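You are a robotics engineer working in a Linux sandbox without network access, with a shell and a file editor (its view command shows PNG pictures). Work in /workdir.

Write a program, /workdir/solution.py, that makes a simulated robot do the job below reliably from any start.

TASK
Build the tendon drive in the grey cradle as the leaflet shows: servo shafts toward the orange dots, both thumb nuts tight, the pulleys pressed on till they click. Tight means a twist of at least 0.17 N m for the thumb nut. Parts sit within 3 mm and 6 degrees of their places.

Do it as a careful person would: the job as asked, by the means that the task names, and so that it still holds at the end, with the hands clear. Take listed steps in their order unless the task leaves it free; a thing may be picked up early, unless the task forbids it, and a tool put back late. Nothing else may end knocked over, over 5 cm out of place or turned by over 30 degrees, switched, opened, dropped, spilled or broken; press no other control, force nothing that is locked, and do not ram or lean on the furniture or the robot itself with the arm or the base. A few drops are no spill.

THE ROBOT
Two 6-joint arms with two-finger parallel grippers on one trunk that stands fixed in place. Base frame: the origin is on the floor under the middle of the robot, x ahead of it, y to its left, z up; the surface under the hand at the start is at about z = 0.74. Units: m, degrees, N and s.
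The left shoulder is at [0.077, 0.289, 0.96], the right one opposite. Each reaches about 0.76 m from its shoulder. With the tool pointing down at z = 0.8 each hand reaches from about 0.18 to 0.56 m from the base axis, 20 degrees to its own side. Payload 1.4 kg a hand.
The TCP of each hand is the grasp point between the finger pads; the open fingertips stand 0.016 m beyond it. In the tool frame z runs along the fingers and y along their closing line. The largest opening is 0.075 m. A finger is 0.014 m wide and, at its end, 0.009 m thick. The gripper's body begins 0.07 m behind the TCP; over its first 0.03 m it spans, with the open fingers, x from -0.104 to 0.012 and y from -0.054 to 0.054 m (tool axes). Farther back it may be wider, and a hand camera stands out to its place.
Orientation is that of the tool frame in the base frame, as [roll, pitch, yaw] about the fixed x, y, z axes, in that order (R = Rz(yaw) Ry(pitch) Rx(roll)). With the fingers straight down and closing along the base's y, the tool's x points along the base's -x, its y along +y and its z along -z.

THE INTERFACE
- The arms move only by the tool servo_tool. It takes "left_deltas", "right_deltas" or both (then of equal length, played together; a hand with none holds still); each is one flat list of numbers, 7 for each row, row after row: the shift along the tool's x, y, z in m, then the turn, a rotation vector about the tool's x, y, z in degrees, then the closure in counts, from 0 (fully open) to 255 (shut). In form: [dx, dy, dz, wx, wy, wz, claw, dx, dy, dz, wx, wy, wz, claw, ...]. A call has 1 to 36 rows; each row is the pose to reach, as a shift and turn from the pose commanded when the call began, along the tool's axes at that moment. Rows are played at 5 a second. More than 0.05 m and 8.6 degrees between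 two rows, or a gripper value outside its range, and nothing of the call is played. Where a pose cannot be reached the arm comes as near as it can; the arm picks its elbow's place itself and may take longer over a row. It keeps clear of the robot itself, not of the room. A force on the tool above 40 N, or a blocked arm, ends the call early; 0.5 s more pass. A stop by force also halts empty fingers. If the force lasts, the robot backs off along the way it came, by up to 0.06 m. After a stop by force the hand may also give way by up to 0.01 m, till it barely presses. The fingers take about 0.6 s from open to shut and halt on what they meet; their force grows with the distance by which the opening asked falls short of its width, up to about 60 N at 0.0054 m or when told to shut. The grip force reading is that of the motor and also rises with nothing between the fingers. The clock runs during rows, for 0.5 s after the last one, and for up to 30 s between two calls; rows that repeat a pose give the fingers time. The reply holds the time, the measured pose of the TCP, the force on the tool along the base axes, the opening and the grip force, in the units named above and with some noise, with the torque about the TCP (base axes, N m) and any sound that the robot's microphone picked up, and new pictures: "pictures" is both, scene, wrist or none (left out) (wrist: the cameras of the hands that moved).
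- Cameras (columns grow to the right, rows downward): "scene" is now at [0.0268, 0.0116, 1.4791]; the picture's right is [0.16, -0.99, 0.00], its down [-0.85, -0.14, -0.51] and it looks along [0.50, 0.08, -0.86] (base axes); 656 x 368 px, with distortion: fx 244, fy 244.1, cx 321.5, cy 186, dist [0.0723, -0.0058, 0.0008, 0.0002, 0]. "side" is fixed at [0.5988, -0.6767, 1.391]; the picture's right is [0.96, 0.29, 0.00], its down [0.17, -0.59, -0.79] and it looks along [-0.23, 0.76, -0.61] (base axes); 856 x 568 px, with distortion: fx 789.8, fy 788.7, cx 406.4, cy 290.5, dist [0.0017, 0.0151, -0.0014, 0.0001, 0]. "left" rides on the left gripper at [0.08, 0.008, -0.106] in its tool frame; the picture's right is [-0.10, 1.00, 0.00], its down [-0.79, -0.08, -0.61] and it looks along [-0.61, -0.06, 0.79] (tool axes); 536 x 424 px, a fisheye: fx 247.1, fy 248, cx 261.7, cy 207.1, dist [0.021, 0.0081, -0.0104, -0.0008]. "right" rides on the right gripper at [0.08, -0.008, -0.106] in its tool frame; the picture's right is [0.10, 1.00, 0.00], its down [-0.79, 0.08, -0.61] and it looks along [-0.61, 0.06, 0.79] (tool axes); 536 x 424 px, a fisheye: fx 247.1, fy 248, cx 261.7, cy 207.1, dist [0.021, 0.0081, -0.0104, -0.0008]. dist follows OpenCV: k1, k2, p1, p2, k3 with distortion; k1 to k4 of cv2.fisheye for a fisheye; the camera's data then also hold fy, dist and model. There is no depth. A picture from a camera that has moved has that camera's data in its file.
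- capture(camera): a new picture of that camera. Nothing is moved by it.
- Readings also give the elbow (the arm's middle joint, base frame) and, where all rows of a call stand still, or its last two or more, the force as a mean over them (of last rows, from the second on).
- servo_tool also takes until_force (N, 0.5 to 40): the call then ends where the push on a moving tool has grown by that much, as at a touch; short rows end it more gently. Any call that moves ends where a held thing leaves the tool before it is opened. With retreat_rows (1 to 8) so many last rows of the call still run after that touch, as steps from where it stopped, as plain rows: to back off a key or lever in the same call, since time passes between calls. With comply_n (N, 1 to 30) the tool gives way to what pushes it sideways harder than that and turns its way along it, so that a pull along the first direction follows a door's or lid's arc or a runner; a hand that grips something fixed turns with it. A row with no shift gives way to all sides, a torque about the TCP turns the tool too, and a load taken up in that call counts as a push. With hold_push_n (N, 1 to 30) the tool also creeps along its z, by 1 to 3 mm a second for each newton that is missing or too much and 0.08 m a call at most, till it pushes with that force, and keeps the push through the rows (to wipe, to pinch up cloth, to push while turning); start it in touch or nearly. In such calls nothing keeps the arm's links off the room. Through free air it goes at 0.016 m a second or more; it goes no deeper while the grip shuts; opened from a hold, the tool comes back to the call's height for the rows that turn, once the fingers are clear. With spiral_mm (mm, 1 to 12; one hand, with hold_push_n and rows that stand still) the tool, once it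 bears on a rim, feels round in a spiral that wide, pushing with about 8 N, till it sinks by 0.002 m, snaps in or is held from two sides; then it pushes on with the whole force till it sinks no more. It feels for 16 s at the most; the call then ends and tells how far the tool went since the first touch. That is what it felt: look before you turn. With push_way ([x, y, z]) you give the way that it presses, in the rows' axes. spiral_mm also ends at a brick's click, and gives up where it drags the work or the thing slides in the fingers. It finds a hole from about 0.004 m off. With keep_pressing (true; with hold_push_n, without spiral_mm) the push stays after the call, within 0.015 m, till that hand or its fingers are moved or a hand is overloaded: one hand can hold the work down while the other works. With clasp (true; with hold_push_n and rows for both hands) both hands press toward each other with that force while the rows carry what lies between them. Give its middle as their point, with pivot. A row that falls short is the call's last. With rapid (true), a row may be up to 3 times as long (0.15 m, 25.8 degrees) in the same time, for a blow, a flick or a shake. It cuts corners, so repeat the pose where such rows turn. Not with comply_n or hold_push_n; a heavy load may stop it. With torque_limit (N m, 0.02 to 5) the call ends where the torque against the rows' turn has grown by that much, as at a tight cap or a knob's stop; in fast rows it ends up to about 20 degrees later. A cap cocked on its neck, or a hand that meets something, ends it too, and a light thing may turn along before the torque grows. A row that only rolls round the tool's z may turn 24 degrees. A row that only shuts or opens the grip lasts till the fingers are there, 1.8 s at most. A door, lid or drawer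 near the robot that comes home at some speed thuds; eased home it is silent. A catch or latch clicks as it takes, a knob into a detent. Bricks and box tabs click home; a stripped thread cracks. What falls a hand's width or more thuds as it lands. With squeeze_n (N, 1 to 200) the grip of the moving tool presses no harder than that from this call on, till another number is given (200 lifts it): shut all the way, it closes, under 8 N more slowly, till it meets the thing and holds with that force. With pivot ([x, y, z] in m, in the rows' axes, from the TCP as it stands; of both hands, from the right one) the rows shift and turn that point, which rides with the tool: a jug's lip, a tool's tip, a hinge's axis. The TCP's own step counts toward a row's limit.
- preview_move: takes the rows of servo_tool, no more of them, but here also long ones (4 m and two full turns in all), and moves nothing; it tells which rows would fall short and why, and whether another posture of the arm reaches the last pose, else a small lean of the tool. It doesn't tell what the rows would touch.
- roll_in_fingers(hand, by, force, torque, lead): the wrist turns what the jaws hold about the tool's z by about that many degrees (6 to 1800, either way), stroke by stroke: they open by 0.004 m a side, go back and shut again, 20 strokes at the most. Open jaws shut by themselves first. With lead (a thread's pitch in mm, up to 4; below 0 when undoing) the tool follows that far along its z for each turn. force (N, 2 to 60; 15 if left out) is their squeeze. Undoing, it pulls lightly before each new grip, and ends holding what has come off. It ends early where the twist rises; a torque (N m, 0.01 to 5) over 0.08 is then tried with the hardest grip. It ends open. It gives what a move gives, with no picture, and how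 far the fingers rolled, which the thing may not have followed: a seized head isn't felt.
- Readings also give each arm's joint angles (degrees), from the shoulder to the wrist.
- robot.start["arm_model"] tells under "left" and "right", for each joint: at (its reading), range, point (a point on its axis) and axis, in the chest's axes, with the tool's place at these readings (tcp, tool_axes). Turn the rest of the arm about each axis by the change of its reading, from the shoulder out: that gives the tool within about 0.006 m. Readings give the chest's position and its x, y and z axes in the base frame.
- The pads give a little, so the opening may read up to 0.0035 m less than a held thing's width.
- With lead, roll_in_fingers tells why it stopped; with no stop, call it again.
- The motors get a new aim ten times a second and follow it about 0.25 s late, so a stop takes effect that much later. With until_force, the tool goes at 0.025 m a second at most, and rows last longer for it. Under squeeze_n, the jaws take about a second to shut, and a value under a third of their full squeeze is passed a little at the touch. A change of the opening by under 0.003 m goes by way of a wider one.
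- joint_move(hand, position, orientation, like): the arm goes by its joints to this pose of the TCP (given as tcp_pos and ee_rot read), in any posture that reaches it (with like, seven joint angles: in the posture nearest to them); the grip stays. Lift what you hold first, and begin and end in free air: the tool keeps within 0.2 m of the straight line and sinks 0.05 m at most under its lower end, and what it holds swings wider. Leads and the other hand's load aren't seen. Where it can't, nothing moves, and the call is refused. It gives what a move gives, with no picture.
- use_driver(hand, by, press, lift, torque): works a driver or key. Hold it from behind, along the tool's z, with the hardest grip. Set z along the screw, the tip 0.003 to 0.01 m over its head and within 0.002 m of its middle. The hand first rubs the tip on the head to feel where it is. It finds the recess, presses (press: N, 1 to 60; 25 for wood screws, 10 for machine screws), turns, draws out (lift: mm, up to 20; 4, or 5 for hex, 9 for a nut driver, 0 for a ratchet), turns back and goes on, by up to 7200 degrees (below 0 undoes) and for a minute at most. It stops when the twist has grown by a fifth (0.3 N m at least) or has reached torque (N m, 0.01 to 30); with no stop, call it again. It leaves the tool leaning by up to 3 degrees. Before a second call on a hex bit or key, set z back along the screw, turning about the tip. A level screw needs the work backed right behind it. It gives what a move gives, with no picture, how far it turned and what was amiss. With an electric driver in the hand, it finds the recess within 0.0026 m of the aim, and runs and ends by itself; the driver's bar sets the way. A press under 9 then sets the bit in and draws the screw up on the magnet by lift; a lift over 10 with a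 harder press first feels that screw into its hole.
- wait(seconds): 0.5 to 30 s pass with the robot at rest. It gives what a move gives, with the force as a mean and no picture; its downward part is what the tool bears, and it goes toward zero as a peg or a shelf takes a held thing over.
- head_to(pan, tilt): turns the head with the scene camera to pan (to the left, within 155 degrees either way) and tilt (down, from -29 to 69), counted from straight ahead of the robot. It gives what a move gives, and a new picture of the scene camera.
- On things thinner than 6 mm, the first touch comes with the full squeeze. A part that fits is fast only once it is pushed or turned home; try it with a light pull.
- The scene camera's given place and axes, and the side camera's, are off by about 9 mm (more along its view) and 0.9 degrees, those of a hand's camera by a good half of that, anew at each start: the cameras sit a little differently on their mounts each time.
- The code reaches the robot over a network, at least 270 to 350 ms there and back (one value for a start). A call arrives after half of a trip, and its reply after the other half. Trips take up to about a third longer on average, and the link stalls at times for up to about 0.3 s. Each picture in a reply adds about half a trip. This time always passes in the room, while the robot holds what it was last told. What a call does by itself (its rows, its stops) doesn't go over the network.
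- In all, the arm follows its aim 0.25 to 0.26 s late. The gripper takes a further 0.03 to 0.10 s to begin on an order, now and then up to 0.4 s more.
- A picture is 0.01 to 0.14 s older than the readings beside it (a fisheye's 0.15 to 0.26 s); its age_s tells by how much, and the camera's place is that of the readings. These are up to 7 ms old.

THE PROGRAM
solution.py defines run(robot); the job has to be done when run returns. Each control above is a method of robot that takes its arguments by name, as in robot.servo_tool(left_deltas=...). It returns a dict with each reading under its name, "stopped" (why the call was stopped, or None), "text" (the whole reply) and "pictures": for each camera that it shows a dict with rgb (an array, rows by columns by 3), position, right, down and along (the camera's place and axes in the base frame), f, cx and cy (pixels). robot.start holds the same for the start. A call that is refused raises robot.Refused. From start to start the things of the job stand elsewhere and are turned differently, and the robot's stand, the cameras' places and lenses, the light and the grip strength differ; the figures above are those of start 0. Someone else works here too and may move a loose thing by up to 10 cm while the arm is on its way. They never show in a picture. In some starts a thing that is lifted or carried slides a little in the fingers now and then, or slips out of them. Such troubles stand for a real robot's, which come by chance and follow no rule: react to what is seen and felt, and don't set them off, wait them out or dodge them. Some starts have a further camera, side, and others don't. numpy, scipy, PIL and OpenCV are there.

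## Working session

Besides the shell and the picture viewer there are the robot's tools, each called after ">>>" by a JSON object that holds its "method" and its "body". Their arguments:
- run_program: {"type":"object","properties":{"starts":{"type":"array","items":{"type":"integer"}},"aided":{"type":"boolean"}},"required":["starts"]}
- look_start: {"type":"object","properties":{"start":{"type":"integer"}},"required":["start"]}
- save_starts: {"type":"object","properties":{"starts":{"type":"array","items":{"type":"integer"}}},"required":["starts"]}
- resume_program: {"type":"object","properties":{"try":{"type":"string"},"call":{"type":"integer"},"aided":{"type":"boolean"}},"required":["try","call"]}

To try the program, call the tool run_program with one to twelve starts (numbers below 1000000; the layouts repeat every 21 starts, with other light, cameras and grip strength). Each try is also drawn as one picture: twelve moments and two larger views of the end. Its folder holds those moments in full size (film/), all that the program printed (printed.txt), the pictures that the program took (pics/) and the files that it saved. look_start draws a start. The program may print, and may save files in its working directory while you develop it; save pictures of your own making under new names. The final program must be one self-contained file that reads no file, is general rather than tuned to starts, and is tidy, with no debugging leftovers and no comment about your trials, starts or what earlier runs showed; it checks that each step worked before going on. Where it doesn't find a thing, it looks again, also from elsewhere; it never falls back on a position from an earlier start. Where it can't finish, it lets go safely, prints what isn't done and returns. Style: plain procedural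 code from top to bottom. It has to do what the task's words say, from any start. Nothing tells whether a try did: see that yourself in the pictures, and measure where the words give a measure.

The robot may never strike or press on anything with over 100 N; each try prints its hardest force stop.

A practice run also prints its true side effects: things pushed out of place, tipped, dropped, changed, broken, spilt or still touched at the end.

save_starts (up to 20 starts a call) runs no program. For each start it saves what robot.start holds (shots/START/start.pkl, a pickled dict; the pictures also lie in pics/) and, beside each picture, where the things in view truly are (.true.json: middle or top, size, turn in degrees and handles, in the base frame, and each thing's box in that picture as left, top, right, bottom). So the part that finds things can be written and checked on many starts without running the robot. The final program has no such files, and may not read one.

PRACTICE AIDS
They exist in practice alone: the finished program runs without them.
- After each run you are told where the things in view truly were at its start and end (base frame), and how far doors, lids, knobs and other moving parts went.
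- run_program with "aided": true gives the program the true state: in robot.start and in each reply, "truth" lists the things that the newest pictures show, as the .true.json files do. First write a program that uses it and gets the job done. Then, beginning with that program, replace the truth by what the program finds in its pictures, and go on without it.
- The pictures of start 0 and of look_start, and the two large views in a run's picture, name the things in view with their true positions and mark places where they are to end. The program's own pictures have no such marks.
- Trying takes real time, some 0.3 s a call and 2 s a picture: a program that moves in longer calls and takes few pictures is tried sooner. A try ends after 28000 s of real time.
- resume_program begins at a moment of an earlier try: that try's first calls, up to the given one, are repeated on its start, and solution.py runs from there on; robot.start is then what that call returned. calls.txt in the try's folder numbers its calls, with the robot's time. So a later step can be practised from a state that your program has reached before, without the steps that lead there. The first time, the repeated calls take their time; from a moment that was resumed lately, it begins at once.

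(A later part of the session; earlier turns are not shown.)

```bash
cd /workdir && cat dev/src/3_vision.py dev/src/4_planning.py
```

```text
# ---------------------------------------------------------------- pictures

FINGER_OUTLINE = np.array([[8.7, 20.8, -49.8], [8.2, 15.2, -35], [8.2, 9, -20.1], [7.5, 6.6, -12.2], [7.8, 4, 1.7], [7.6, 2, 13.7], [6, 1, 16],
                           [5.2, -0.1, 15.4], [-3.7, -0.2, 14.9], [-15.3, -0.5, 0.7], [-31.6, 0.4, -18.7], [-48.4, 1.6, -36.5]]) / 1e3


def contrast_table():
    """For each pair of tints, the mix of red, green and blue that rises by one from the first to the second and heeds shade
    little. A fourth number lets any change of colour count at the top of brass, which mirrors what is over it."""
    tints = TINTS.reshape(-1, 3)
    table = np.zeros((len(tints), len(tints), 4))
    for (a, one), (b, other) in itertools.product(enumerate(tints), repeat=2):
        if np.linalg.norm(other - one) > 50:
            mix = np.linalg.solve(300 * np.eye(3) + 0.06 * (np.outer(one, one) + np.outer(other, other)), other - one)
            table[a, b] = *mix / (mix @ (other - one)), 0.007 * (2 * BRASS + 1 in (a, b))
    return table


CONTRAST = contrast_table()


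def view_of(picture):
    """A picture with its colours balanced on the wood of the table, each pixel's paint, the lens and the camera's pose."""
    rgb = picture["rgb"].astype(np.float32)
    red, green, blue = rgb.transpose(2, 0, 1)
    wood = (red > 1.15 * green) & (red < 1.75 * green) & (green > 1.2 * blue) & (red > 70)
    if wood.sum() > 500:
        rgb *= TINTS[WOOD, 1] / np.median(rgb[wood], 0)
    red, green, blue = cv2.GaussianBlur(rgb, (0, 0), 0.7).transpose(2, 0, 1)
    total = red + green + blue + 15
    warm, ruddy = (red - blue) / total, (red + blue - 2 * green) / total
    paint = np.select([(warm > 0.3) & (ruddy > np.interp(total, (230, 370), (0.09, 0.0))),
                       (warm > 0.07) & (ruddy < -0.08) | (warm > 0.34) & (total > 100) & (total < 300),
                       total < 190, (warm < 0.13) & (total > 500), warm < 0.13], [ORANGE, BRASS, BLACK, WHITE, GREY], WOOD)
    clear = np.zeros(paint.shape, np.uint8)
    clear[4:-4, 4:-4] = 1
    if picture["model"] == "fisheye":
        rows, columns = np.indices(paint.shape)
        clear[np.hypot(columns - picture["cx"], rows - picture["cy"]) > 1.04 * picture["f"]] = 0
    axes = Rotation.from_matrix(np.column_stack([picture["right"], picture["down"], picture["along"]])).as_matrix()
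    return {"rgb": rgb, "paint": paint.astype(np.uint8), "clear": clear, "pose": frame(picture["position"], axes),
            "lens": {key: picture[key] for key in ("f", "fy", "cx", "cy", "dist", "model")}}


def project(view, points):
    """The pixels of points."""
    lens, k = view["lens"], view["lens"]["dist"]
    x, y, z = np.moveaxis((points - view["pose"][:3, 3]) @ view["pose"][:3, :3], -1, 0)
    if lens["model"] == "fisheye":
        off = np.hypot(x, y) + 1e-12
        angle = np.arctan2(off, z)
        square = np.minimum(angle * angle, 1.7)
        scale = angle * (1 + square * (k[0] + square * (k[1] + square * (k[2] + square * k[3])))) / off
        u, v = x * scale, y * scale
    else:
        x, y = x / np.maximum(z, 0.01), y / np.maximum(z, 0.01)
        square = np.minimum(x * x + y * y, 4.0)
        scale = 1 + square * (k[0] + square * (k[1] + square * k[4]))
        u = x * scale + 2 * k[2] * x * y + k[3] * (square + 2 * x * x)
        v = y * scale + k[2] * (square + 2 * y * y) + 2 * k[3] * x * y
    return np.stack([lens["f"] * u + lens["cx"], lens["fy"] * v + lens["cy"]], -1)


def pixels_at(image, spots):
    """What an image holds at the nearest pixels; zero outside it."""
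    column, row = np.moveaxis(np.rint(spots).astype(int), -1, 0)
    inside = (row >= 0) & (row < image.shape[0]) & (column >= 0) & (column < image.shape[1])
    return image[row * inside, column * inside] * inside


def hide_fingers(view, mount, gap):
    """Marks the pixels that the camera's own gripper covers."""
    one = np.vstack([[[9, 28, -62], [9, 27, -52]], FINGER_OUTLINE * 1e3]) / 1e3 + [0, gap / 2, 0]
    rim = project(dict(view, pose=mount), np.vstack([one, one[::-1] * [1, -1, 1]]))
    rows = view["clear"].shape[0]
    cover = cv2.fillPoly(np.zeros_like(view["clear"]), [np.rint(np.vstack([rim, [rim[-1, 0], rows], [rim[0, 0], rows]])).astype(np.int32)], 1)
    view["clear"] = view["clear"] * (1 - cv2.dilate(cover, np.ones((7, 7), np.uint8)))


# ---------------------------------------------------------------- fitting shapes to a picture

def edges_of(view, thing, others, pixels=3.0):
    """The edges of a thing that the camera should see: their points on the thing, normals in the picture, colour mixes and weights."""
    eye, pose, f = view["pose"][:3, 3], thing["pose"], view["lens"]["f"]
    own_eye = carry(inv(pose), eye)
    own, ways = outline(SHAPES[thing["kind"]], own_eye, pixels * np.linalg.norm(own_eye) / f)
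    keep = pixels_at(view["clear"], project(view, carry(pose, own))) > 0
    own, points, ways = own[keep], carry(pose, own[keep]), ways[keep] @ pose[:3, :3].T
    spot, reach = project(view, points), np.linalg.norm(points - eye, axis=1)
    rays = (points - eye) / reach[:, None]
    aside = np.cross(rays, ways)
    slant = np.linalg.norm(aside, axis=1)
    aside /= slant[:, None] + 1e-9
    along = project(view, points + 1e-4 * ways) - spot
    normal = along[:, ::-1] * [1, -1] / (np.linalg.norm(along, axis=1)[:, None] + 1e-12)
    normal *= np.sign(((project(view, points + 1e-4 * aside) - spot) * normal).sum(1))[:, None]
    fan = np.concatenate([rays + aside * k / f for k in (0, -0.4, 0.4, -2.5, 2.5)])
    depth, tint = (found.reshape(5, -1) for found in cast([thing] + without(others, thing), eye, fan))
    mix = CONTRAST[tint[1], tint[2]]
    weight = np.where((tint[1] == tint[3]) & (tint[2] == tint[4]), 1.0, 0.3) * np.where(tint[1] // 2 == tint[2] // 2, 0.6, 1.0)
    keep = (depth[0] > reach - 0.0006) & (slant > 0.25) & (depth[1:3].min(0) < reach + 0.004) & mix.any(1)
    return own[keep], normal[keep], mix[keep], weight[keep]


def find_edges(view, spot, normal, mix, radius):
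    """How far along its normal each edge really lies, in pixels, and how clear it is there, from 0 to 1."""
    steps = np.arange(-radius - 1.5, radius + 1.6, 0.5)
    profile = 0
    for slide in (-1.0, 0.0, 1.0):
        at = (spot + slide * normal[:, ::-1] * [1, -1])[:, None] + steps[:, None] * normal[:, None]
        profile = profile + cv2.remap(view["rgb"], at.astype(np.float32), None, cv2.INTER_LINEAR, borderMode=cv2.BORDER_REPLICATE) / 3
    change = (profile[:, 4:] + profile[:, 3:-1] - profile[:, 1:-3] - profile[:, :-4]) / 2
    rise = np.maximum(np.einsum("nkc,nc->nk", change, mix[:, :3]), np.linalg.norm(change, axis=2) * mix[:, 3:])
    left, middle, right, steps = rise[:, :-2], rise[:, 1:-1], rise[:, 2:], steps[3:-3]
    peaks = np.where((middle >= left) & (middle > right) & (middle > 0), middle, 0)
    best = np.arange(len(spot)), (np.minimum(peaks, 0.5) * np.exp(-0.8 * (steps / radius) ** 2)).argmax(1)
    between_steps = np.clip((right[best] - left[best]) / (2 * middle[best] - left[best] - right[best] + 1e-9), -1, 1)
    return steps[best[1]] + 0.25 * between_steps, np.clip(peaks[best] / 0.22, 0, 1) ** 2


def slopes(view, points, normal, about):
    """How each edge moves along its normal in the picture as its point is shifted along and turned round the axes of a frame."""
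    spot = project(view, points)
    pull = np.column_stack([((project(view, points + 1e-5 * axis) - spot) * normal).sum(1) / 1e-5 for axis in about[:3, :3].T])
    return np.hstack([pull, np.cross(carry(inv(about), points), pull)])


def fit(views, thing, others, about, spread, radii=(5, 3, 2, 2)):
    """Moves a thing till its edges lie on those in the pictures. It is expected to stay within `spread` (three shifts
    in mm, three turns) along the axes of the frame `about`. Gives the thing as found, with the share of edges met."""
    stiffness = np.diag(1 / np.concatenate([np.array(spread[:3]) / 1e3, np.radians(spread[3:])]) ** 2)
    step, found, others = np.zeros(6), dict(thing, share=0.0), without(others, thing)
    for radius in radii:
        rows = []
        for view in views:
            own, normal, mix, weight = edges_of(view, found, others)
            points = carry(found["pose"], own)
            if len(points) >= 6:
                slope, sight = slopes(view, points, normal, about), (points.mean(0) - view["pose"][:3, 3]) @ about[:3, :3]
                if thing["kind"] in SMALL:  # its size in the picture doesn't tell how far off it is
                    slope[:, :3] -= np.outer(slope[:, :3] @ sight, sight) / (sight @ sight)
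                rows.append((*find_edges(view, project(view, points), normal, mix, radius), weight, slope))
        if not rows:
            return dict(thing, share=0.0)
        (off, clarity, weight, slope), change = map(np.concatenate, zip(*rows)), np.zeros(6)
        for _ in range(5):
            trust = min(2, 50 * len(rows) / weight.sum()) * weight * clarity / (1 + (3 * (off - slope @ change) / radius) ** 2)
            change = np.linalg.solve(slope.T @ (slope * trust[:, None]) + stiffness, slope.T @ (trust * off) - stiffness @ step)
        step = step + change
        found = dict(thing, pose=about @ frame(step[:3], rot(step[3:])) @ inv(about) @ thing["pose"],
                     share=(weight * clarity * (np.abs(off - slope @ change) < 1.0)).sum() / weight.sum())
    return found


def search(view, thing, others, reach, yaws, blur):
    """Slides and turns a thing about the table; gives the pose where its edges answer the picture best."""
    if blur not in view:
        view[blur] = np.gradient(cv2.GaussianBlur(view["rgb"], (0, 0), blur), axis=(1, 0))
    step = blur * np.linalg.norm(thing["pose"][:3, 3] - view["pose"][:3, 3]) / view["lens"]["f"]
    steps = np.arange(-int(reach / step), int(reach / step) + 1) * step
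    shifts = np.array([(x, y, 0) for x in steps for y in steps if np.hypot(x, y) <= reach])
    others, best = without(others, thing), (-9.0, thing["pose"])
    for yaw in yaws:
        pose = spun(thing["pose"], middle_of(thing), yaw)
        own, normal, mix, weight = edges_of(view, dict(thing, pose=pose), others, 2 * blur)
        if len(own) > 3:
            at = project(view, carry(pose, own)[:, None] + shifts).astype(np.float32)
            rise = sum(np.einsum("nkc,nc->nk", cv2.remap(slope, at, None, cv2.INTER_LINEAR), mix[:, :3] * normal[:, [k]]) for k, slope in enumerate(view[blur]))
            score = weight @ np.clip(2.5 * blur * rise, -0.1, 0.6) / weight.sum()
            if score.max() > best[0]:
                best = score.max(), frame(shifts[score.argmax()]) @ pose
    return best[1]


def find_mount(mount, views):
    """Where a hand's camera sits on its tool, from the outline of the fingers in its pictures."""
    counts = np.maximum(2, np.linalg.norm(np.diff(FINGER_OUTLINE, axis=0), axis=1) // 0.0015).astype(int)
    ways = np.repeat(np.diff(FINGER_OUTLINE, axis=0), counts, 0)
    outer = np.repeat(FINGER_OUTLINE[:-1], counts, 0) + ways * np.concatenate([(np.arange(n) + 0.5) / n for n in counts])[:, None]
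    stiffness, step = np.diag(1 / np.array([0.003, 0.003, 0.005, 0.005, 0.005, 0.005]) ** 2), np.zeros(6)
    for radius in (25, 20, 12, 8, 5, 4, 3, 2, 2):
        matrix, pull = stiffness.copy(), -stiffness @ step
        for view, side in itertools.product(views, (-1, 1)):
            view = dict(view, pose=mount @ frame(step[:3], rot(step[3:])))
            points = (outer + [0, view["gap"] / 2, 0]) * [1, side, 1]
            spot = project(view, points)
            along = project(view, points + 1e-3 * ways * [1, side, 1]) - spot
            normal = along[:, ::-1] * [-side, side] / np.linalg.norm(along, axis=1)[:, None]
            off, clarity = find_edges(view, spot, normal, np.tile(CONTRAST[2 * BLACK, 2 * WOOD], (len(spot), 1)), radius)
            slope, trust = -slopes(view, points, normal, view["pose"]), 0.3 * clarity / (1 + (3 * off / radius) ** 2)
            matrix += slope.T @ (slope * trust[:, None])
            pull += slope.T @ (trust * off)
        step = step + np.linalg.solve(matrix, pull)
    return mount @ frame(step[:3], rot(step[3:]))


# ---------------------------------------------------------------- finding things

STEP = 0.004
GRID = np.stack(np.meshgrid(np.arange(0.16, 0.92, STEP), np.arange(-0.6, 0.64, STEP), [TABLE], indexing="ij"), -1)[:, :, 0]
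LOOKS = {  # paints, half the footprint along x and y, the height at which it is taken, the height of the foot, headings to try
    "cradle": ((GREY, BLACK), (0.045, 0.1), 0.012, 0.0, 12), "plate": ((WHITE,), (0.023, 0.098), 0.019, REST_HEIGHT, 18),
    "servo": ((BLACK, GREY), (0.022, 0.014), 0.022, 0.0, 6), "nut": ((BRASS, WHITE), (0.012, 0.012), 0.009, 0.0, 1),
    "pulley": ((ORANGE,), (0.013, 0.013), 0.009, 0.0, 1)}
ON_TABLE = (25, 25, 0.05, 0.01, 0.01, 15)
ON_TABLE_NEARBY = (15, 15, 1.2, 0.01, 0.01, 10)


def covered(view, things, points):
    """Whether one of the things lies in the line of sight to each point."""
    rays = points.reshape(-1, 3) - view["pose"][:3, 3]
    return (cast(things, view["pose"][:3, 3], rays)[0] < 9).reshape(points.shape[:-1])


def likely_places(view, kind, known, count, bare):
    """Poses on the table where a patch of the kind's paint and size lies on bare wood."""
    paints, half, height, foot, headings = LOOKS[kind]
    points = GRID + UP * height
    spots = project(view, points)
    clear = (pixels_at(view["clear"], spots) > 0) & ~covered(view, known, points)
    paint = pixels_at(view["paint"], spots)
    own, foreign = (np.isin(paint, paints) & clear).astype(np.float32), ((paint != WOOD) & clear).astype(np.float32)
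    radius = int((np.hypot(*half) + 0.04) / STEP)
    window = np.moveaxis(np.mgrid[-radius:radius + 1, -radius:radius + 1], 0, -1) * STEP
    yaws, answers = np.arange(headings) * 180 / headings, []
    for yaw in yaws:
        beyond = (np.abs(window @ yawed(yaw)[:2, :2]) - half).max(-1)
        inside, around = (beyond < 0).astype(np.float32), ((beyond > 0.01) & (beyond < 0.03)).astype(np.float32)
        seen = cv2.filter2D(clear.astype(np.float32), -1, around) + 0.1 * around.sum()
        answers.append(cv2.filter2D(own, -1, inside / inside.sum()) - 1.2 * cv2.filter2D(foreign, -1, around) / seen)
    answer, poses = np.max(answers, 0) * bare, []
    while len(poses) < count and answer.max() > 0.15:
        cell = np.unravel_index(answer.argmax(), answer.shape)
        poses.append(frame(GRID[cell] + UP * foot, yawed(yaws[np.argmax([each[cell] for each in answers])])))
        answer[np.linalg.norm(GRID - GRID[cell], axis=-1) < 1.3 * max(half)] = 0
    return poses


def faces_forward(view, thing):
    """Tells a thing from its half turn by the shaft, the holes or the dots; above zero if it lies as given."""
    marks, mix = {"servo": ([[10, 0, z] for z in (46, 48, 49.4)], (0.5, 0.5, -1)),
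                  "plate": ([[10 * end, y, 4.5] for end, y in POCKETS], (0, 0, -1)),
                  "cradle": ([[38.4 * end, y, 6] for end, y in POCKETS] + [[26.3 * end, y, 24] for end, y in POCKETS], (1, 0, -1))}[thing["kind"]]
    spots = project(view, carry(thing["pose"], np.array([marks, np.multiply(marks, [-1, -1, 1])]) / 1e3))
    level = cv2.remap(view["rgb"], spots.astype(np.float32), None, cv2.INTER_LINEAR) @ mix
    return ((level[0] - level[1]) * pixels_at(view["clear"], spots).min(0)).mean()


def locate(view, thing, others, reach, turn, spread=ON_TABLE):
    """Looks for a thing within reach and turn of its pose. Gives it as found, with the share of its edges that were met."""
    size = np.linalg.norm(BOUNDS[thing["kind"]]["hi"][:2])
    pixel = np.linalg.norm(thing["pose"][:3, 3] - view["pose"][:3, 3]) / view["lens"]["f"]
    blur = 1.0 if pixel > 0.002 else 2.0 if size < 0.05 else 3.0
    steps = 0 if thing["kind"] in ROUND and abs(thing["pose"][2, 2]) > 0.9 else int(np.ceil(turn / min(12, np.degrees(3 * blur * pixel / size))))
    others = without(others, thing)
    found = dict(thing, pose=search(view, thing, others, reach, np.linspace(-turn, turn, 2 * steps + 1) * (steps > 0), blur))
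    return fit([view], found, others, frame(middle_of(found)), spread, (4 * blur, 3 * blur, 2 * blur, 3, 2, 2))


def recognize(view, thing, others, reach, spread):
    """Like locate, for a thing of which it isn't known which end is which."""
    found = locate(view, thing, others, reach, 90 if thing["kind"] == "servo" else 10, spread)
    if thing["kind"] not in ROUND and faces_forward(view, found) < 0:
        found["pose"] = found["pose"] @ frame(turn=yawed(180))
    return locate(view, found, without(others, thing), 0.0, 0, spread)


def identify(view, thing, others, dropped):
    """Recognizes a loose part from nearby. If it doesn't look upright, or may have been dropped, all ways to lie are tried."""
    kind, others = thing["kind"], without(others, thing)
    spot = frame([*middle_of(thing)[:2], TABLE], yawed(yaw_of(thing["pose"])))
    tries = [recognize(view, thing_at(kind, spot) if any(thing["fall"]) else thing, others, 0.02, ON_TABLE_NEARBY)]
    if dropped or tries[0]["share"] < 0.7:
        tries += [locate(view, thing_at(kind, spot @ lying(kind, fall), fall), others, 0.02, 180) for fall in FALLS.get(kind, ())]
        tries += [recognize(view, thing_at(kind, raised(spot, height)), others, 0.025, (15, 15, 8, 5, 5, 10))
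                  for height in (0, REST_HEIGHT) if kind == "plate"]
    note("    lies", [round(each["share"], 2) for each in tries])  # dev
    found = max(tries, key=lambda each: each["share"] + 0.05 * (each is tries[0]))
    if not any(found["fall"]) and found["pose"][2, 2] > np.cos(np.radians(2)):
        foot = TABLE + REST_HEIGHT * (kind == "plate" and found["pose"][2, 3] > TABLE + REST_HEIGHT / 2)
        found["pose"] = frame([*found["pose"][:2, 3], foot], yawed(yaw_of(found["pose"])))
    return found


def find(view, kind, known, count, bare=1.0):
    """The things of a kind that the head's picture shows on the bare table besides the known ones, the clearest first."""
    found = [recognize(view, thing_at(kind, pose), known, 0.016, ON_TABLE) for pose in likely_places(view, kind, known, count + 2, bare)]
    kept = []
    for thing in sorted(found, key=lambda thing: -thing["share"]):
        if all(apart(thing["pose"], other["pose"])[0] > 0.018 for other in kept):
            kept.append(thing)
    return kept[:count]


# ---------------------------------------------------------------- choosing grasps

def gripper_points():
    """Points on the gripper, its camera and the wrist in mm: x, y, z, and how far each moves with the opening."""
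    points = []
    for z in range(16, -45, -4):
        front, thick = np.interp(-z, (-16, -1, 19, 36, 45), (-6, -16, -32, -49, -62)), np.interp(-z, (-16, 12, 35, 50), (8, 9, 16, 22))
        points += itertools.product(np.linspace(front, 7.5, int(-front / 7) + 3), (0, thick), [z])
    points += itertools.product(np.linspace(-100, 8, 8), (0, 12, 25), [-45])
    fingers = [(x, y * side, z, side / 2) for x, y, z in points for side in (-1, 1)]
    body = itertools.product(np.linspace(-104, 12, 6), np.linspace(-54, 54, 6), [-70], [0])
    camera = [(x, y, z, 0) for x, z in ((70, -113), (80, -106), (90, -98), (98, -108), (105, -118)) for y in range(-21, 22, 7)]
    wrist = itertools.product((-80, -8), (-36, 36), [-195], [0])
    return np.array([*fingers, *body, *camera, *wrist], float)


GRIPPER = gripper_points()
PADS = np.array([0, 0, 0.008])
MARGINS, CRAMPED = (2, 4, 7, 12, 20), (np.inf, 9, 5, 2.5, 1, 0)  # room beside the gripper in mm; the cost by how many of these it has
HOVER, LOOSE = 0.055, 0.007
STAND_FRONT, STAND_TOP = 0.185, 0.885  # the robot's own stand
STROKE_COST = 600  # for a nut, this over the length of its strokes
TIPPING = 80  # by how much a fallen part is turned toward upright in one move
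SPINS = np.array([frame(turn=yawed(angle)) for angle in range(0, 360, 10)])


def gripper_at(poses, gap):
    """The gripper's points for a tool pose, or for a stack of them."""
    points = GRIPPER[:, :3] / 1e3 + np.outer(GRIPPER[:, 3], [0, gap, 0])
    return points @ np.swapaxes(poses[..., :3, :3], -1, -2) + poses[..., None, :3, 3]


def grasp_at(heading, tilt, place, lowest, roll=0.0):
    """The tool's pose on a thing, with the pads at a place and their lowest corner at a height."""
    turn = tool_turn(heading, tilt, roll)
    return frame([*(place - (turn @ PADS)[:2]), lowest - 0.016 * turn[2, 2] + 0.007 * abs(turn[2, 0])], turn)


@functools.cache
def grasps_for(kind, fall):
    """For each way to hold a part: the tool's pose on it, the skew with which the tool comes to it, the width there,
    the opening to come with, the cost, and whether the part can be fitted so or only be put somewhere better."""
    if any(fall):
        lie, width = lying(kind, fall), 2 * BOUNDS[kind]["hi"][0 if fall[0] else 1]
        *place, height = carry(lie, [0, 0, 0.0287 if kind == "servo" else 0.008])
        rows = [(inv(lie) @ grasp_at(heading + fall[0], tilt, place, max(0.002, height - 0.011)), 0, width, width + 0.014, abs(tilt - 10) / 20, False)
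                for heading in (0, 180) for tilt in np.arange(-32, 55, 3)]
    elif kind == "servo":
        rows = [(grasp_at(heading, tilt, (0, 0), 0.0215), 0, 0.0196, 0.034, tilt / 12, tilt <= 35) for heading in (0, 180) for tilt in range(0, 56, 5)]
        rows += [(grasp_at(heading, tilt, (0, 0), 0.0215), 0, 0.054, 0.068, 3 + tilt / 12, False) for heading in (90, 270) for tilt in range(0, 56, 5)]
        rows += [(grasp_at(90 - 90 * end, 55, (-0.012 * end, 0), 0.0215), skew, 0.0196, 0.04, 9 + abs(skew) / 3, False)
                 for end in (-1, 1) for skew in (-14, 0, 14)]
    elif kind == "plate":
        levels = [(-0.004, 0), (0.0001, 0)] + [(-0.005 - abs(roll) / 12e3, roll) for roll in (-12, -8, -4, 4, 8, 12)]
        rows = [(grasp_at(90 * end, tilt, (0, along / 1e3), lowest, roll), 0, 0.0468, 0.06,
                 tilt ** 2 / 500 + abs(along) / 10 + abs(roll) / 2 + (lowest > 0), tilt <= 40 and abs(along) <= 40)
                for end in (-1, 1) for tilt in range(-20, 51, 10) for along in (*range(-40, 41, 10), -84 * end) for lowest, roll in levels]
        rows += [(grasp_at(90 * end, 50, (0, -0.084 * end), lowest, roll), skew, 0.0468, 0.06 + abs(skew) / 2e3, 16 + abs(skew) + abs(roll) / 2, False)
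                 for end in (-1, 1) for skew in (-24, -18, -12, 12, 18, 24) for lowest, roll in levels]
    else:
        width, lowest = 2 * BOUNDS[kind]["hi"][0], 0.003 if kind == "nut" else 0.002
        rows = [(grasp_at(0, tilt, (0, 0), lowest), 0, width, width + 0.014, tilt / 8, tilt <= 30) for tilt in range(0, 51, 5)]
        rows += [(grasp_at(0, tilt, (0, 0), (tilt - 49) / 1e3), 0, width, width + 0.014, tilt - 44, False) for tilt in (52, 54, 56)]
    grasps = dict(zip(("pose", "skew", "width", "gap", "cost", "fits"), map(np.array, zip(*rows))))
    return dict(grasps, approach=np.array([spun(pose, carry(pose, PADS), skew) for pose, skew in zip(grasps["pose"], grasps["skew"])]))


def cells_of(points):
    return ((points[..., :2] - GRID[0, 0, :2] + STEP / 2) * 1e3)[..., ::-1]


def reliefs_of(ground, things):
    """Maps of the height of all that stands on the table, a pixel to a mm, each widened by one of the margins."""
    heights = cv2.resize(ground, None, fx=STEP * 1e3, fy=STEP * 1e3, interpolation=cv2.INTER_NEAREST)
    solids = [carry(thing["pose"], outline([shape], np.ones(3), 0.002)[0]) for thing in things for shape in SHAPES[thing["kind"]]]
    for points in sorted(solids, key=lambda points: points[:, 2].max()):
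        cv2.fillConvexPoly(heights, cv2.convexHull(np.rint(cells_of(points)).astype(np.int32)), points[:, 2].max() - TABLE + 0.002)
    reliefs = []
    for growth in np.diff((0, *MARGINS)):
        heights = cv2.dilate(heights, cv2.getStructuringElement(cv2.MORPH_ELLIPSE, (2 * growth + 1, 2 * growth + 1)))
        reliefs.append(heights)
    return reliefs


def room_in_joints(arm, poses):
    """By how many degrees the joint nearest to its limit stays within it."""
    joints = joints_for(arm["hand"], poses)
    return np.minimum(joints - np.maximum(LOW, LOW + arm["offsets"]), HIGH + arm["offsets"] - joints).min(-1)


def costs_at(arm, poses, gaps, reliefs, hover=HOVER):
    """How ill the tool comes down to each of a stack of poses; infinite where it can't."""
    room = np.minimum(room_in_joints(arm, poses), room_in_joints(arm, raised(poses, hover)))
    costs = np.where(room > 0, 3 / (1 + np.abs(room) / 4), np.inf)
    gaps = np.broadcast_to(gaps, costs.shape)
    for gap in np.unique(gaps):
        some = (room > 0) & (gaps == gap)
        points = gripper_at(poses[some], gap)
        cells = cells_of(points)
        heights = np.where((points[..., 0] < STAND_FRONT) & (points[..., 2] < STAND_TOP), 0, points[..., 2] - TABLE)
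        costs[some] += np.take(CRAMPED, sum((heights > pixels_at(relief, cells)).all(-1) for relief in reliefs))
    return costs


def grasp_costs(arm, kind, pose, tools, gaps, reliefs, hover=HOVER):
    """The costs of the tool's poses on a part, by grasp and by spin; only round parts have more than one spin."""
    spins = SPINS if kind in ROUND else SPINS[:1]
    return costs_at(arm, pose @ spins @ tools[:, None], gaps[:, None], reliefs, hover)


def longest_stroke(costs):
    """The spin at which the longest clockwise run of possible spins begins, and its length in degrees."""
    runs = [np.argmax(np.isinf(np.roll(costs[::-1], first + 1))) for first in range(len(costs))]
    return int(np.argmax(runs)), 10 * (max(runs) - 1)


def fitting_costs(arm, kind, pose, reliefs):
    """Like grasp_costs, for putting a part in its place in the cradle; a nut needs room for long strokes."""
    grasps = grasps_for(kind, UPRIGHT)
    costs = grasp_costs(arm, kind, pose, grasps["pose"], grasps["width"] + LOOSE, reliefs, 0.04) + np.where(grasps["fits"], 0, np.inf)[:, None]
    for row in costs if kind == "nut" else ():
        first, length = longest_stroke(np.where(row < 8, row, np.inf))
        row[:] = np.inf
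        row[first] = STROKE_COST / length if length >= 40 else np.inf
    return costs


def best_move(arm, thing, picking, goal, placing):
    """The cheapest grasp to take a thing to a goal with, given the costs at both ends."""
    grasps = grasps_for(thing["kind"], thing["fall"])
    totals = picking.min(1) + placing.min(1) + grasps["cost"]
    best = totals.argmin()
    return {"arm": arm, "thing": thing, "cost": totals[best], "width": grasps["width"][best], "gap": grasps["gap"][best],
            "grasp": grasps["pose"][best], "approach": SPINS[picking[best].argmin()] @ grasps["approach"][best],
            "goal": goal @ SPINS[placing[best].argmin()], "place": None, "ease": placing[best].min()}


def free_spots(job, kind, fall, reliefs):
    """Some poses for a part on the bare table, clear of all else, from those nearest to the cradle and the robot."""
    spots = GRID[::8, ::8].reshape(-1, 3)
    spots = spots[np.argsort(np.linalg.norm(spots - job["built"][0]["pose"][:3, 3] + [0.1, 0, 0], axis=1))][:400]
    poses = np.array([frame(spot) for spot in spots])[:, None] @ SPINS[::3] @ lying(kind, fall)
    points = points_of(thing_at(kind, np.eye(4)))[::3] @ np.swapaxes(poses[..., :3, :3], -1, -2) + poses[..., None, :3, 3]
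    poses = poses[~pixels_at(reliefs[-1], cells_of(points)).any(-1)][:900]
    return poses[::11 if len(poses) > 500 else 5 if len(poses) > 200 else 1]


def plan_move(job, things):
    """The best next move for one of some like things: to its place, or toward upright if it has fallen over,
    or else to a spot from which that can be done."""
    arms, kind, fall = job["arms"], things[0]["kind"], things[0]["fall"]
    grasps, reliefs = grasps_for(kind, fall), reliefs_of(job["ground"], job["built"] + job["loose"])

    def picking_at(pose, reliefs):
        return {arm["hand"]: grasp_costs(arm, kind, pose, grasps["approach"], grasps["gap"], reliefs) for arm in arms}

    def placing_at(arm, pose):
        play_room = REST_HEIGHT if kind == "plate" else 0.004 * any(fall)
        return grasp_costs(arm, kind, raised(pose, play_room), grasps["pose"], grasps["gap"], reliefs)

    def direct_move(thing, picking):
        return min((dict(best_move(arm, thing, picking[arm["hand"]], goal, placing), place=number)
                    for arm, number, goal, placing in ends), key=lambda move: move["cost"])

    if any(fall):
        tipped = np.multiply(fall, max(0, 1 - TIPPING / np.linalg.norm(fall)))
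        ends = [(arm, None, goal, placing_at(arm, goal)) for goal in free_spots(job, kind, tipped, reliefs) for arm in arms]
    else:
        goals = {number: job["built"][0]["pose"] @ place for number, place in missing(job, kind).items()}
        ends = [(arm, number, goal, fitting_costs(arm, kind, goal, reliefs)) for number, goal in goals.items() for arm in arms]
    starts = [(thing, picking_at(thing["pose"], reliefs_of(job["ground"], job["built"] + without(job["loose"], thing)))) for thing in things]
    best = min((direct_move(thing, picking) for thing, picking in starts), key=lambda move: move["cost"])
    for pose in free_spots(job, kind, fall, reliefs) if best["cost"] > 13 else ():
        onward = direct_move(thing_at(kind, pose, fall), picking_at(pose, reliefs))["cost"] + 6
        for arm in arms if onward < best["cost"] else ():
            placing = placing_at(arm, pose)
            for thing, picking in starts:
                move = best_move(arm, thing, picking[arm["hand"]], pose, placing)
                best = min(best, dict(move, cost=move["cost"] / 2 + onward), key=lambda move: move["cost"])
    return best
```

```bash
cd /workdir && cat dev/src/5_arms.py dev/src/6_survey.py
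```

```text
# ---------------------------------------------------------------- moving an arm

FRICTION = np.array([0.12, 0.38, 0.25, 0.28, 0.13, 0.19])  # by how much each joint trails its command
STIFFNESS = np.radians([75, 75, 75, 11, 11, 11])  # N m for each degree
TRAVEL_HEIGHT = TABLE + 0.08


class Setback(Exception):
    """A step has not worked."""


def read_pose(reply, hand):
    return frame(reply[hand + "_tcp_pos"], Rotation.from_euler("xyz", reply[hand + "_ee_rot"], degrees=True).as_matrix())


def new_arm(robot, hand):
    read = read_pose(robot.start, hand)
    mount = inv(read) @ view_of(robot.start["pictures"][hand])["pose"]
    return {"robot": robot, "hand": hand, "reply": robot.start, "command": read, "opening": 0.075, "offsets": np.zeros(6),
            "trim": np.eye(4), "mount": mount, "load": None, "parked": False, "clicked": False}


def as_true(arm, read):
    return arm["trim"] @ pose_at(arm["hand"], joints_for(arm["hand"], read) + arm["offsets"])


def as_read(arm, true):
    return pose_at(arm["hand"], joints_for(arm["hand"], inv(arm["trim"]) @ true) - arm["offsets"])


def tool_of(arm):
    return as_true(arm, read_pose(arm["reply"], arm["hand"]))


def aim_of(arm):
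    return as_true(arm, arm["command"])


def gap_of(arm):
    return arm["reply"][arm["hand"] + "_finger_gap"]


def load_of(arm):
    """The held part where it is now."""
    return thing_at(arm["load"]["kind"], tool_of(arm) @ arm["load"]["pose"])


def play(arm, poses, **options):
    """Commands the true poses, one to a row. Tells whether a limit on the twist ended it; any other stop is a setback."""
    hand, arm["parked"], count = arm["hand"], False, 7 if options.get("rapid") else 20
    for first in range(0, len(poses), count):
        goals = [as_read(arm, pose) for pose in poses[first:first + count]]
        steps = [inv(arm["command"]) @ goal for goal in goals]
        rows = [float(value) for step in steps for value in (*step[:3, 3], *np.degrees(rotvec(step)), round(255 - 3400 * arm["opening"]))]
        reply = arm["robot"].servo_tool(**{hand + "_deltas": rows}, **options)
        arm.update(reply=reply, command=goals[-1], clicked=arm["clicked"] or "snap" in reply["text"])
        if reply["stopped"] or "out of reach" in reply["text"]:
            arm["command"] = read_pose(reply, hand)
            distance, angle = apart(arm["command"], goals[-1])
            note("    SHORT", mm(distance), round(angle, 1), sound(arm)[1:])  # dev
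            if "the torque grew" in reply["text"]:
                return True
            if reply["stopped"] or distance > 0.02 or angle > 5:
                raise Setback(f"the {hand} arm did not get there: {reply['stopped'] or 'out of reach'}")
        if arm["load"] and gap_of(arm) < 0.01:
            raise Setback(f"the {arm['load']['kind']} has slipped out of the fingers")
    return False


def path(poses, step=0.035):
    """Rows that lead through the poses from the first on, none longer than step."""
    rows = []
    for begin, end in zip(poses, poses[1:]):
        distance, angle = apart(begin, end)
        count = int(max(distance / step, angle / 7)) + 1
        rows += [between(begin, end, (k + 1) / count) for k in range(count)]
    return rows


def go(arm, goal, step=0.035):
    play(arm, path([aim_of(arm), goal], step) + [goal])


def open_to(arm, opening):
    arm["opening"] = opening
    play(arm, [aim_of(arm)] * 2)


def grip(arm, force):
    arm["opening"] = 0.0
    play(arm, [tool_of(arm)] * 2, squeeze_n=force)


def steer(arm, goal, step=0.02):
    """Goes straight to a pose, commanding each joint as far beyond it as it will trail."""
    now, wanted, aim = (joints_for(arm["hand"], pose) for pose in (tool_of(arm), goal, aim_of(arm)))
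    way = np.sign(wanted - now) * (np.abs(wanted - now) > 0.04)
    go(arm, pose_at(arm["hand"], wanted + np.where(way, way * np.clip(way * (aim - now), FRICTION, 5 * FRICTION), aim - now)), step)


def settle(arm, goal, tolerance=0.001):
    """Steers to a pose in free air till the readings agree with it."""
    for _ in range(4):
        steer(arm, goal)
        distance, angle = apart(tool_of(arm), goal)
        if distance < tolerance and angle < 0.6:
            break
    note("    settled", _ + 1, mm(tool_of(arm)[:3, 3] - goal[:3, 3]), round(angle, 2))  # dev


def bearing(arm, pose, force):
    """The command with which the soft arm, held up at a pose, presses straight down with a force."""
    joints = joints_for(arm["hand"], pose)
    levers = np.array([(pose_at(arm["hand"], joints + step) - pose)[2] @ [*PADS, 1] for step in 0.01 * np.eye(6)]) / np.radians(0.01)
    return pose_at(arm["hand"], joints - force * levers / STIFFNESS)


def lowest_at(arm, pose):
    """The height of the lowest point of the gripper and of what it holds; over the robot's stand, points count as lower."""
    points = gripper_at(pose, 0.075)
    if arm["load"]:
        bounds = BOUNDS[arm["load"]["kind"]]
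        points = np.vstack([points, carry(pose @ arm["load"]["pose"], list(itertools.product(*zip(bounds["lo"], bounds["hi"]))))])
    return (points[:, 2] - (points[:, 0] < STAND_FRONT) * (STAND_TOP - TRAVEL_HEIGHT)).min()


def travel(arm, goal):
    """Goes to a pose by the joints, with the shoulder raised as far as it takes to pass over all things."""
    begin, end = joints_for(arm["hand"], aim_of(arm)), joints_for(arm["hand"], goal)
    distance, angle = apart(aim_of(arm), goal)
    poses = []
    for joints in np.linspace(begin, end, int(max(distance / 0.03, np.abs(end - begin).max() / 6)) + 2) if distance > 0.02 or angle > 12 else ():
        while lowest_at(arm, pose_at(arm["hand"], joints)) < TRAVEL_HEIGHT:
            joints = joints - [0, 0.3, 0, 0, 0, 0]
        poses.append(pose_at(arm["hand"], joints))
    play(arm, path([aim_of(arm), *poses, goal], 0.045) + [goal])


def park(arm):
    """Takes the arm out of the head camera's way."""
    if not arm["parked"]:
        pose = frame([0.27, 0.3 * SIDE[arm["hand"]], 1.14], tool_turn(0, 38))
        arm["trim"] = np.eye(4)
        travel(arm, as_true(arm, pose))
        turn = Rotation.from_matrix(pose[:3, :3]).as_euler("xyz", degrees=True)
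        arm["reply"] = arm["robot"].joint_move(hand=arm["hand"], position=pose[:3, 3].tolist(), orientation=turn.tolist(),
                                               like=list(arm["reply"][arm["hand"] + "_joint angles"]))
        arm["command"], arm["parked"] = pose, True


def look(arm):
    """A picture from the hand's camera, placed where that truly is."""
    play(arm, [aim_of(arm)], pictures="wrist")
    view = dict(view_of(arm["reply"]["pictures"][arm["hand"]]), pose=tool_of(arm) @ arm["mount"], gap=gap_of(arm))
    hide_fingers(view, arm["mount"], view["gap"])
    return view


def make_way(job, arm=None):
    """Parks all arms but the given one."""
    for other in without(job["arms"], arm):
        park(other)


def viewpoints(job, arm, point, distance):
    """Tool poses from which the camera sees a point, from the rightmost heading to the leftmost, each as steep as can be."""
    outward, poses = np.degrees(np.arctan2(*(point - shoulder_of(arm["hand"]))[1::-1])), []
    relief = reliefs_of(job["ground"], [])[-1]
    for heading in outward + np.arange(-60, 61, 10):
        choices = [frame(point - distance * turn[:, 2], turn) for turn in (tool_turn(heading, tilt) for tilt in range(5, 56, 5))]
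        choices = np.array([raised(pose, max(0, TRAVEL_HEIGHT + 0.01 - lowest_at(arm, pose))) for pose in choices])
        points = gripper_at(choices, 0.075)
        free = (points[..., 2] - TABLE > pixels_at(relief, cells_of(points))).all(-1)
        poses += list(choices[free & (room_in_joints(arm, choices) > 5)][:1])
    return poses


def look_at(job, point, arm, like):
    """A picture of a point from nearby; if it can be, by the given arm and with the tool turned like a given pose."""
    for distance, arm in itertools.product((0.1, 0.17, 0.26), [arm] + without(job["arms"], arm)):
        poses = viewpoints(job, arm, point, distance)
        if poses:
            make_way(job, arm)
            arm["opening"] = 0.06
            travel(arm, min(poses, key=lambda pose: apart(pose, like)[1]))
            return look(arm)
    return None


# ---------------------------------------------------------------- getting one's bearings

OFFSET_SPREAD = np.array([1.0, 1.5, 1.5, 2.0, 1.5, 3.5])
GAZES = ((0, 56), (20, 50), (-20, 62), (0, 42))  # the head's pan and tilt
SURE = 0.55  # the share of its edges that a thing must show to be taken for real


def head_view(job, pan, tilt):
    """A picture from the head with both arms out of its way; once the cradle's place is known, the camera's is set by it."""
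    make_way(job)
    view = view_of(job["robot"].head_to(pan=pan, tilt=tilt)["pictures"]["scene"])
    if job["built"]:
        cradle = job["built"][0]
        seen = locate(view, cradle, job["built"], 0.04, 4)
        view["pose"] = cradle["pose"] @ inv(seen["pose"]) @ view["pose"]
    return view


def ground_in(view, known):
    """The heights of what bounds the bare table: pale boards and walls are tall, other things low, the floor nothing."""
    paint = pixels_at(view["paint"], project(view, GRID))
    unknown = ~covered(view, known, GRID)
    rough = cv2.morphologyEx(((paint != WOOD) & unknown).astype(np.uint8), cv2.MORPH_OPEN, np.ones((21, 21), np.uint8)) > 0
    floor = np.cumsum(~rough, 0) == 0
    pale = rough & (cv2.blur((rough & np.isin(paint, (WHITE, GREY))).astype(np.float32), (21, 21)) > 0.25)
    tall = np.minimum(3.5 * STEP * np.cumsum(pale, 0), 0.4) * pale
    return cv2.dilate(np.maximum(tall, np.where(floor, 1e-5, 0.04) * rough).astype(np.float32), np.ones((3, 5), np.uint8))


def solve_offsets(job, sights):
    """The joints' offsets and the cradle's place that agree best with how the hand cameras saw the cradle."""
    def cradle_at(guess):
        return frame([*guess[:2], TABLE], yawed(guess[2]))

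    def misses(guess):
        rows = [guess[3:] / np.tile(OFFSET_SPREAD, 2), (guess[:3] - first) / [0.02, 0.02, 2]]
        for number, joints, seen in sights:
            arm = job["arms"][number]
            miss = inv(cradle_at(guess)) @ pose_at(arm["hand"], joints + guess[3:].reshape(2, 6)[number]) @ arm["mount"] @ seen
            rows += [miss[:3, 3] / 0.0008, np.degrees(rotvec(miss)) / 0.25]
        return np.concatenate(rows)

    first = job["first guess"]
    best = least_squares(misses, [*first, *np.zeros(12)], x_scale=[0.01, 0.01] + [1] * 13, loss="soft_l1", f_scale=2)
    job["built"][0]["pose"] = cradle_at(best.x)
    for arm, offsets in zip(job["arms"], best.x[3:].reshape(2, 6)):
        arm["offsets"] = offsets
    note("  solved", mm(best.x[:2]), np.round(best.x[2:], 1), "worst", np.round(np.abs(best.fun[15:]).max(), 1))  # dev


def calibrate(job):
    """Finds the cradle, and lets each hand look at it from three sides."""
    job["built"] = []
    for gaze in GAZES:
        found = find(head_view(job, *gaze), "cradle", [], 1)
        if found and found[0]["share"] > 0.45:
            break
    else:
        raise Setback("the cradle was not found")
    job["built"], job["first guess"], sights = found, np.array([*found[0]["pose"][:2, 3], yaw_of(found[0]["pose"])]), []
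    for number, arm in enumerate(job["arms"]):
        given, views = arm["mount"], []
        for share in (0.5, 0.0, 1.0, 0.25, 0.75):
            poses = viewpoints(job, arm, job["built"][0]["pose"][:3, 3] + 0.02 * UP, 0.11)
            if not poses or sum(sight[0] == number for sight in sights) == 3:
                break
            travel(arm, poses[round(share * (len(poses) - 1))])
            views.append(look(arm))
            arm["mount"] = find_mount(given, views)
            view = dict(views[-1], pose=tool_of(arm) @ arm["mount"])
            seen = locate(view, job["built"][0], [], 0.07, 12, (20, 20, 20, 5, 5, 8))
            seen = fit([view], seen, [], seen["pose"], (20, 20, 20, 5, 5, 8))
            note(arm["hand"], "cradle", round(seen["share"], 2), mm(seen["pose"][:3, 3] - job["built"][0]["pose"][:3, 3]))  # dev
            show("cradle", view, [seen])  # dev
            if seen["share"] > SURE:
                sights.append((number, joints_for(arm["hand"], read_pose(arm["reply"], arm["hand"])), inv(view["pose"]) @ seen["pose"]))
                solve_offsets(job, sights)
        park(arm)
    job["arms"] = [arm for number, arm in enumerate(job["arms"]) if sum(sight[0] == number for sight in sights) > 1]
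    if not job["arms"]:
        raise Setback("the hand cameras did not find the cradle")


def missing(job, kind):
    """The places for this kind of part that are still empty, by their numbers."""
    taken = [thing["place"] for thing in job["built"] if thing["kind"] == kind]
    return {number: place for number, place in enumerate(PLACES[kind]) if number not in taken}


def loose_of(job, kind):
    return [thing for thing in job["loose"] if thing["kind"] == kind]


def bare_table(job, kind):
    """Where a part may lie: on the table around the cradle, but not where a hand has looked for it in vain."""
    bare = (job["ground"] == 0) & (np.linalg.norm(GRID - job["built"][0]["pose"][:3, 3], axis=-1) < 0.48)
    for point in job["in vain"][kind]:
        bare &= np.linalg.norm((GRID - point)[..., :2], axis=-1) > 0.015
    return bare


def survey(job, view):
    """Finds the loose parts in a picture from the head; what a hand has measured stays if the head agrees."""
    earlier, job["ground"] = job["loose"], 0 * job["ground"]
    loose = [thing for thing in loose_of(job, "rest") if thing.get("bare")]
    for kind in ("plate", "servo", "pulley", "nut"):
        for thing in find(view, kind, job["built"] + loose, len(missing(job, kind)), bare_table(job, kind)) if missing(job, kind) else ():
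            same = [old for old in earlier if old["kind"] == kind and old.get("measured") and np.linalg.norm((middle_of(old) - middle_of(thing))[:2]) < 0.016]
            if same or thing["share"] > SURE:
                loose.append((same + [thing])[0])
        if kind == "plate":
            if not any(thing["kind"] == "rest" for thing in loose):
                loose += [thing_at("rest", raised(thing["pose"], -REST_HEIGHT)) for thing in loose]
            job["ground"] = ground_in(view, job["built"] + loose)
    job["loose"] = loose
    note("survey", [(thing["kind"][:2], *mm(middle_of(thing)[:2], 0), round(thing.get("share", 0), 2)) for thing in loose])  # dev
    show("survey", view, job["built"] + loose)  # dev


def sweep(job, kind, point):
    """Looks for a part around a point with a hand's camera."""
    arm = min(job["arms"], key=lambda arm: np.linalg.norm(shoulder_of(arm["hand"]) - point))
    view = look_at(job, point, arm, frame(turn=tool_turn(0, 0)))
    others, near = job["built"] + job["loose"], np.linalg.norm(GRID - point, axis=-1) < 0.15
    for pose in likely_places(view, kind, others, 2, bare_table(job, kind) & near) if view else ():
        found = identify(view, thing_at(kind, pose), others, kind in job["drops"])
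        note("  sweep", mm(point[:2], 0), round(found["share"], 2), mm(middle_of(found)[:2], 0), found["fall"])  # dev
        show("sweep", view, [found], others)  # dev
        if found["share"] > SURE:
            job["loose"].append(dict(found, measured=True))
            return


def seek(job, kind):
    """The loose parts of a kind. While some are not accounted for, the head looks from other angles, and then
    the hands look where one was dropped, where the head saw something like one, and all round the cradle."""
    for gaze in GAZES:
        view = head_view(job, *gaze)
        survey(job, view)
        if len(loose_of(job, kind)) == len(missing(job, kind)):
            return loose_of(job, kind)
    points = [job["drops"][kind]] if kind in job["drops"] else []
    points += [pose[:3, 3] for pose in likely_places(view, kind, job["built"] + job["loose"], 2, bare_table(job, kind))]
    points += [carry(job["built"][0]["pose"], [x, y, 0]) for x in (0.08, -0.08, 0.22) for y in (0, 0.2, -0.2)]
    for point in points:
        if len(loose_of(job, kind)) < len(missing(job, kind)):
            sweep(job, kind, point)
    if not loose_of(job, kind):
        job["in vain"][kind] = []
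        raise Setback(f"no {kind} was found")
    return loose_of(job, kind)
```

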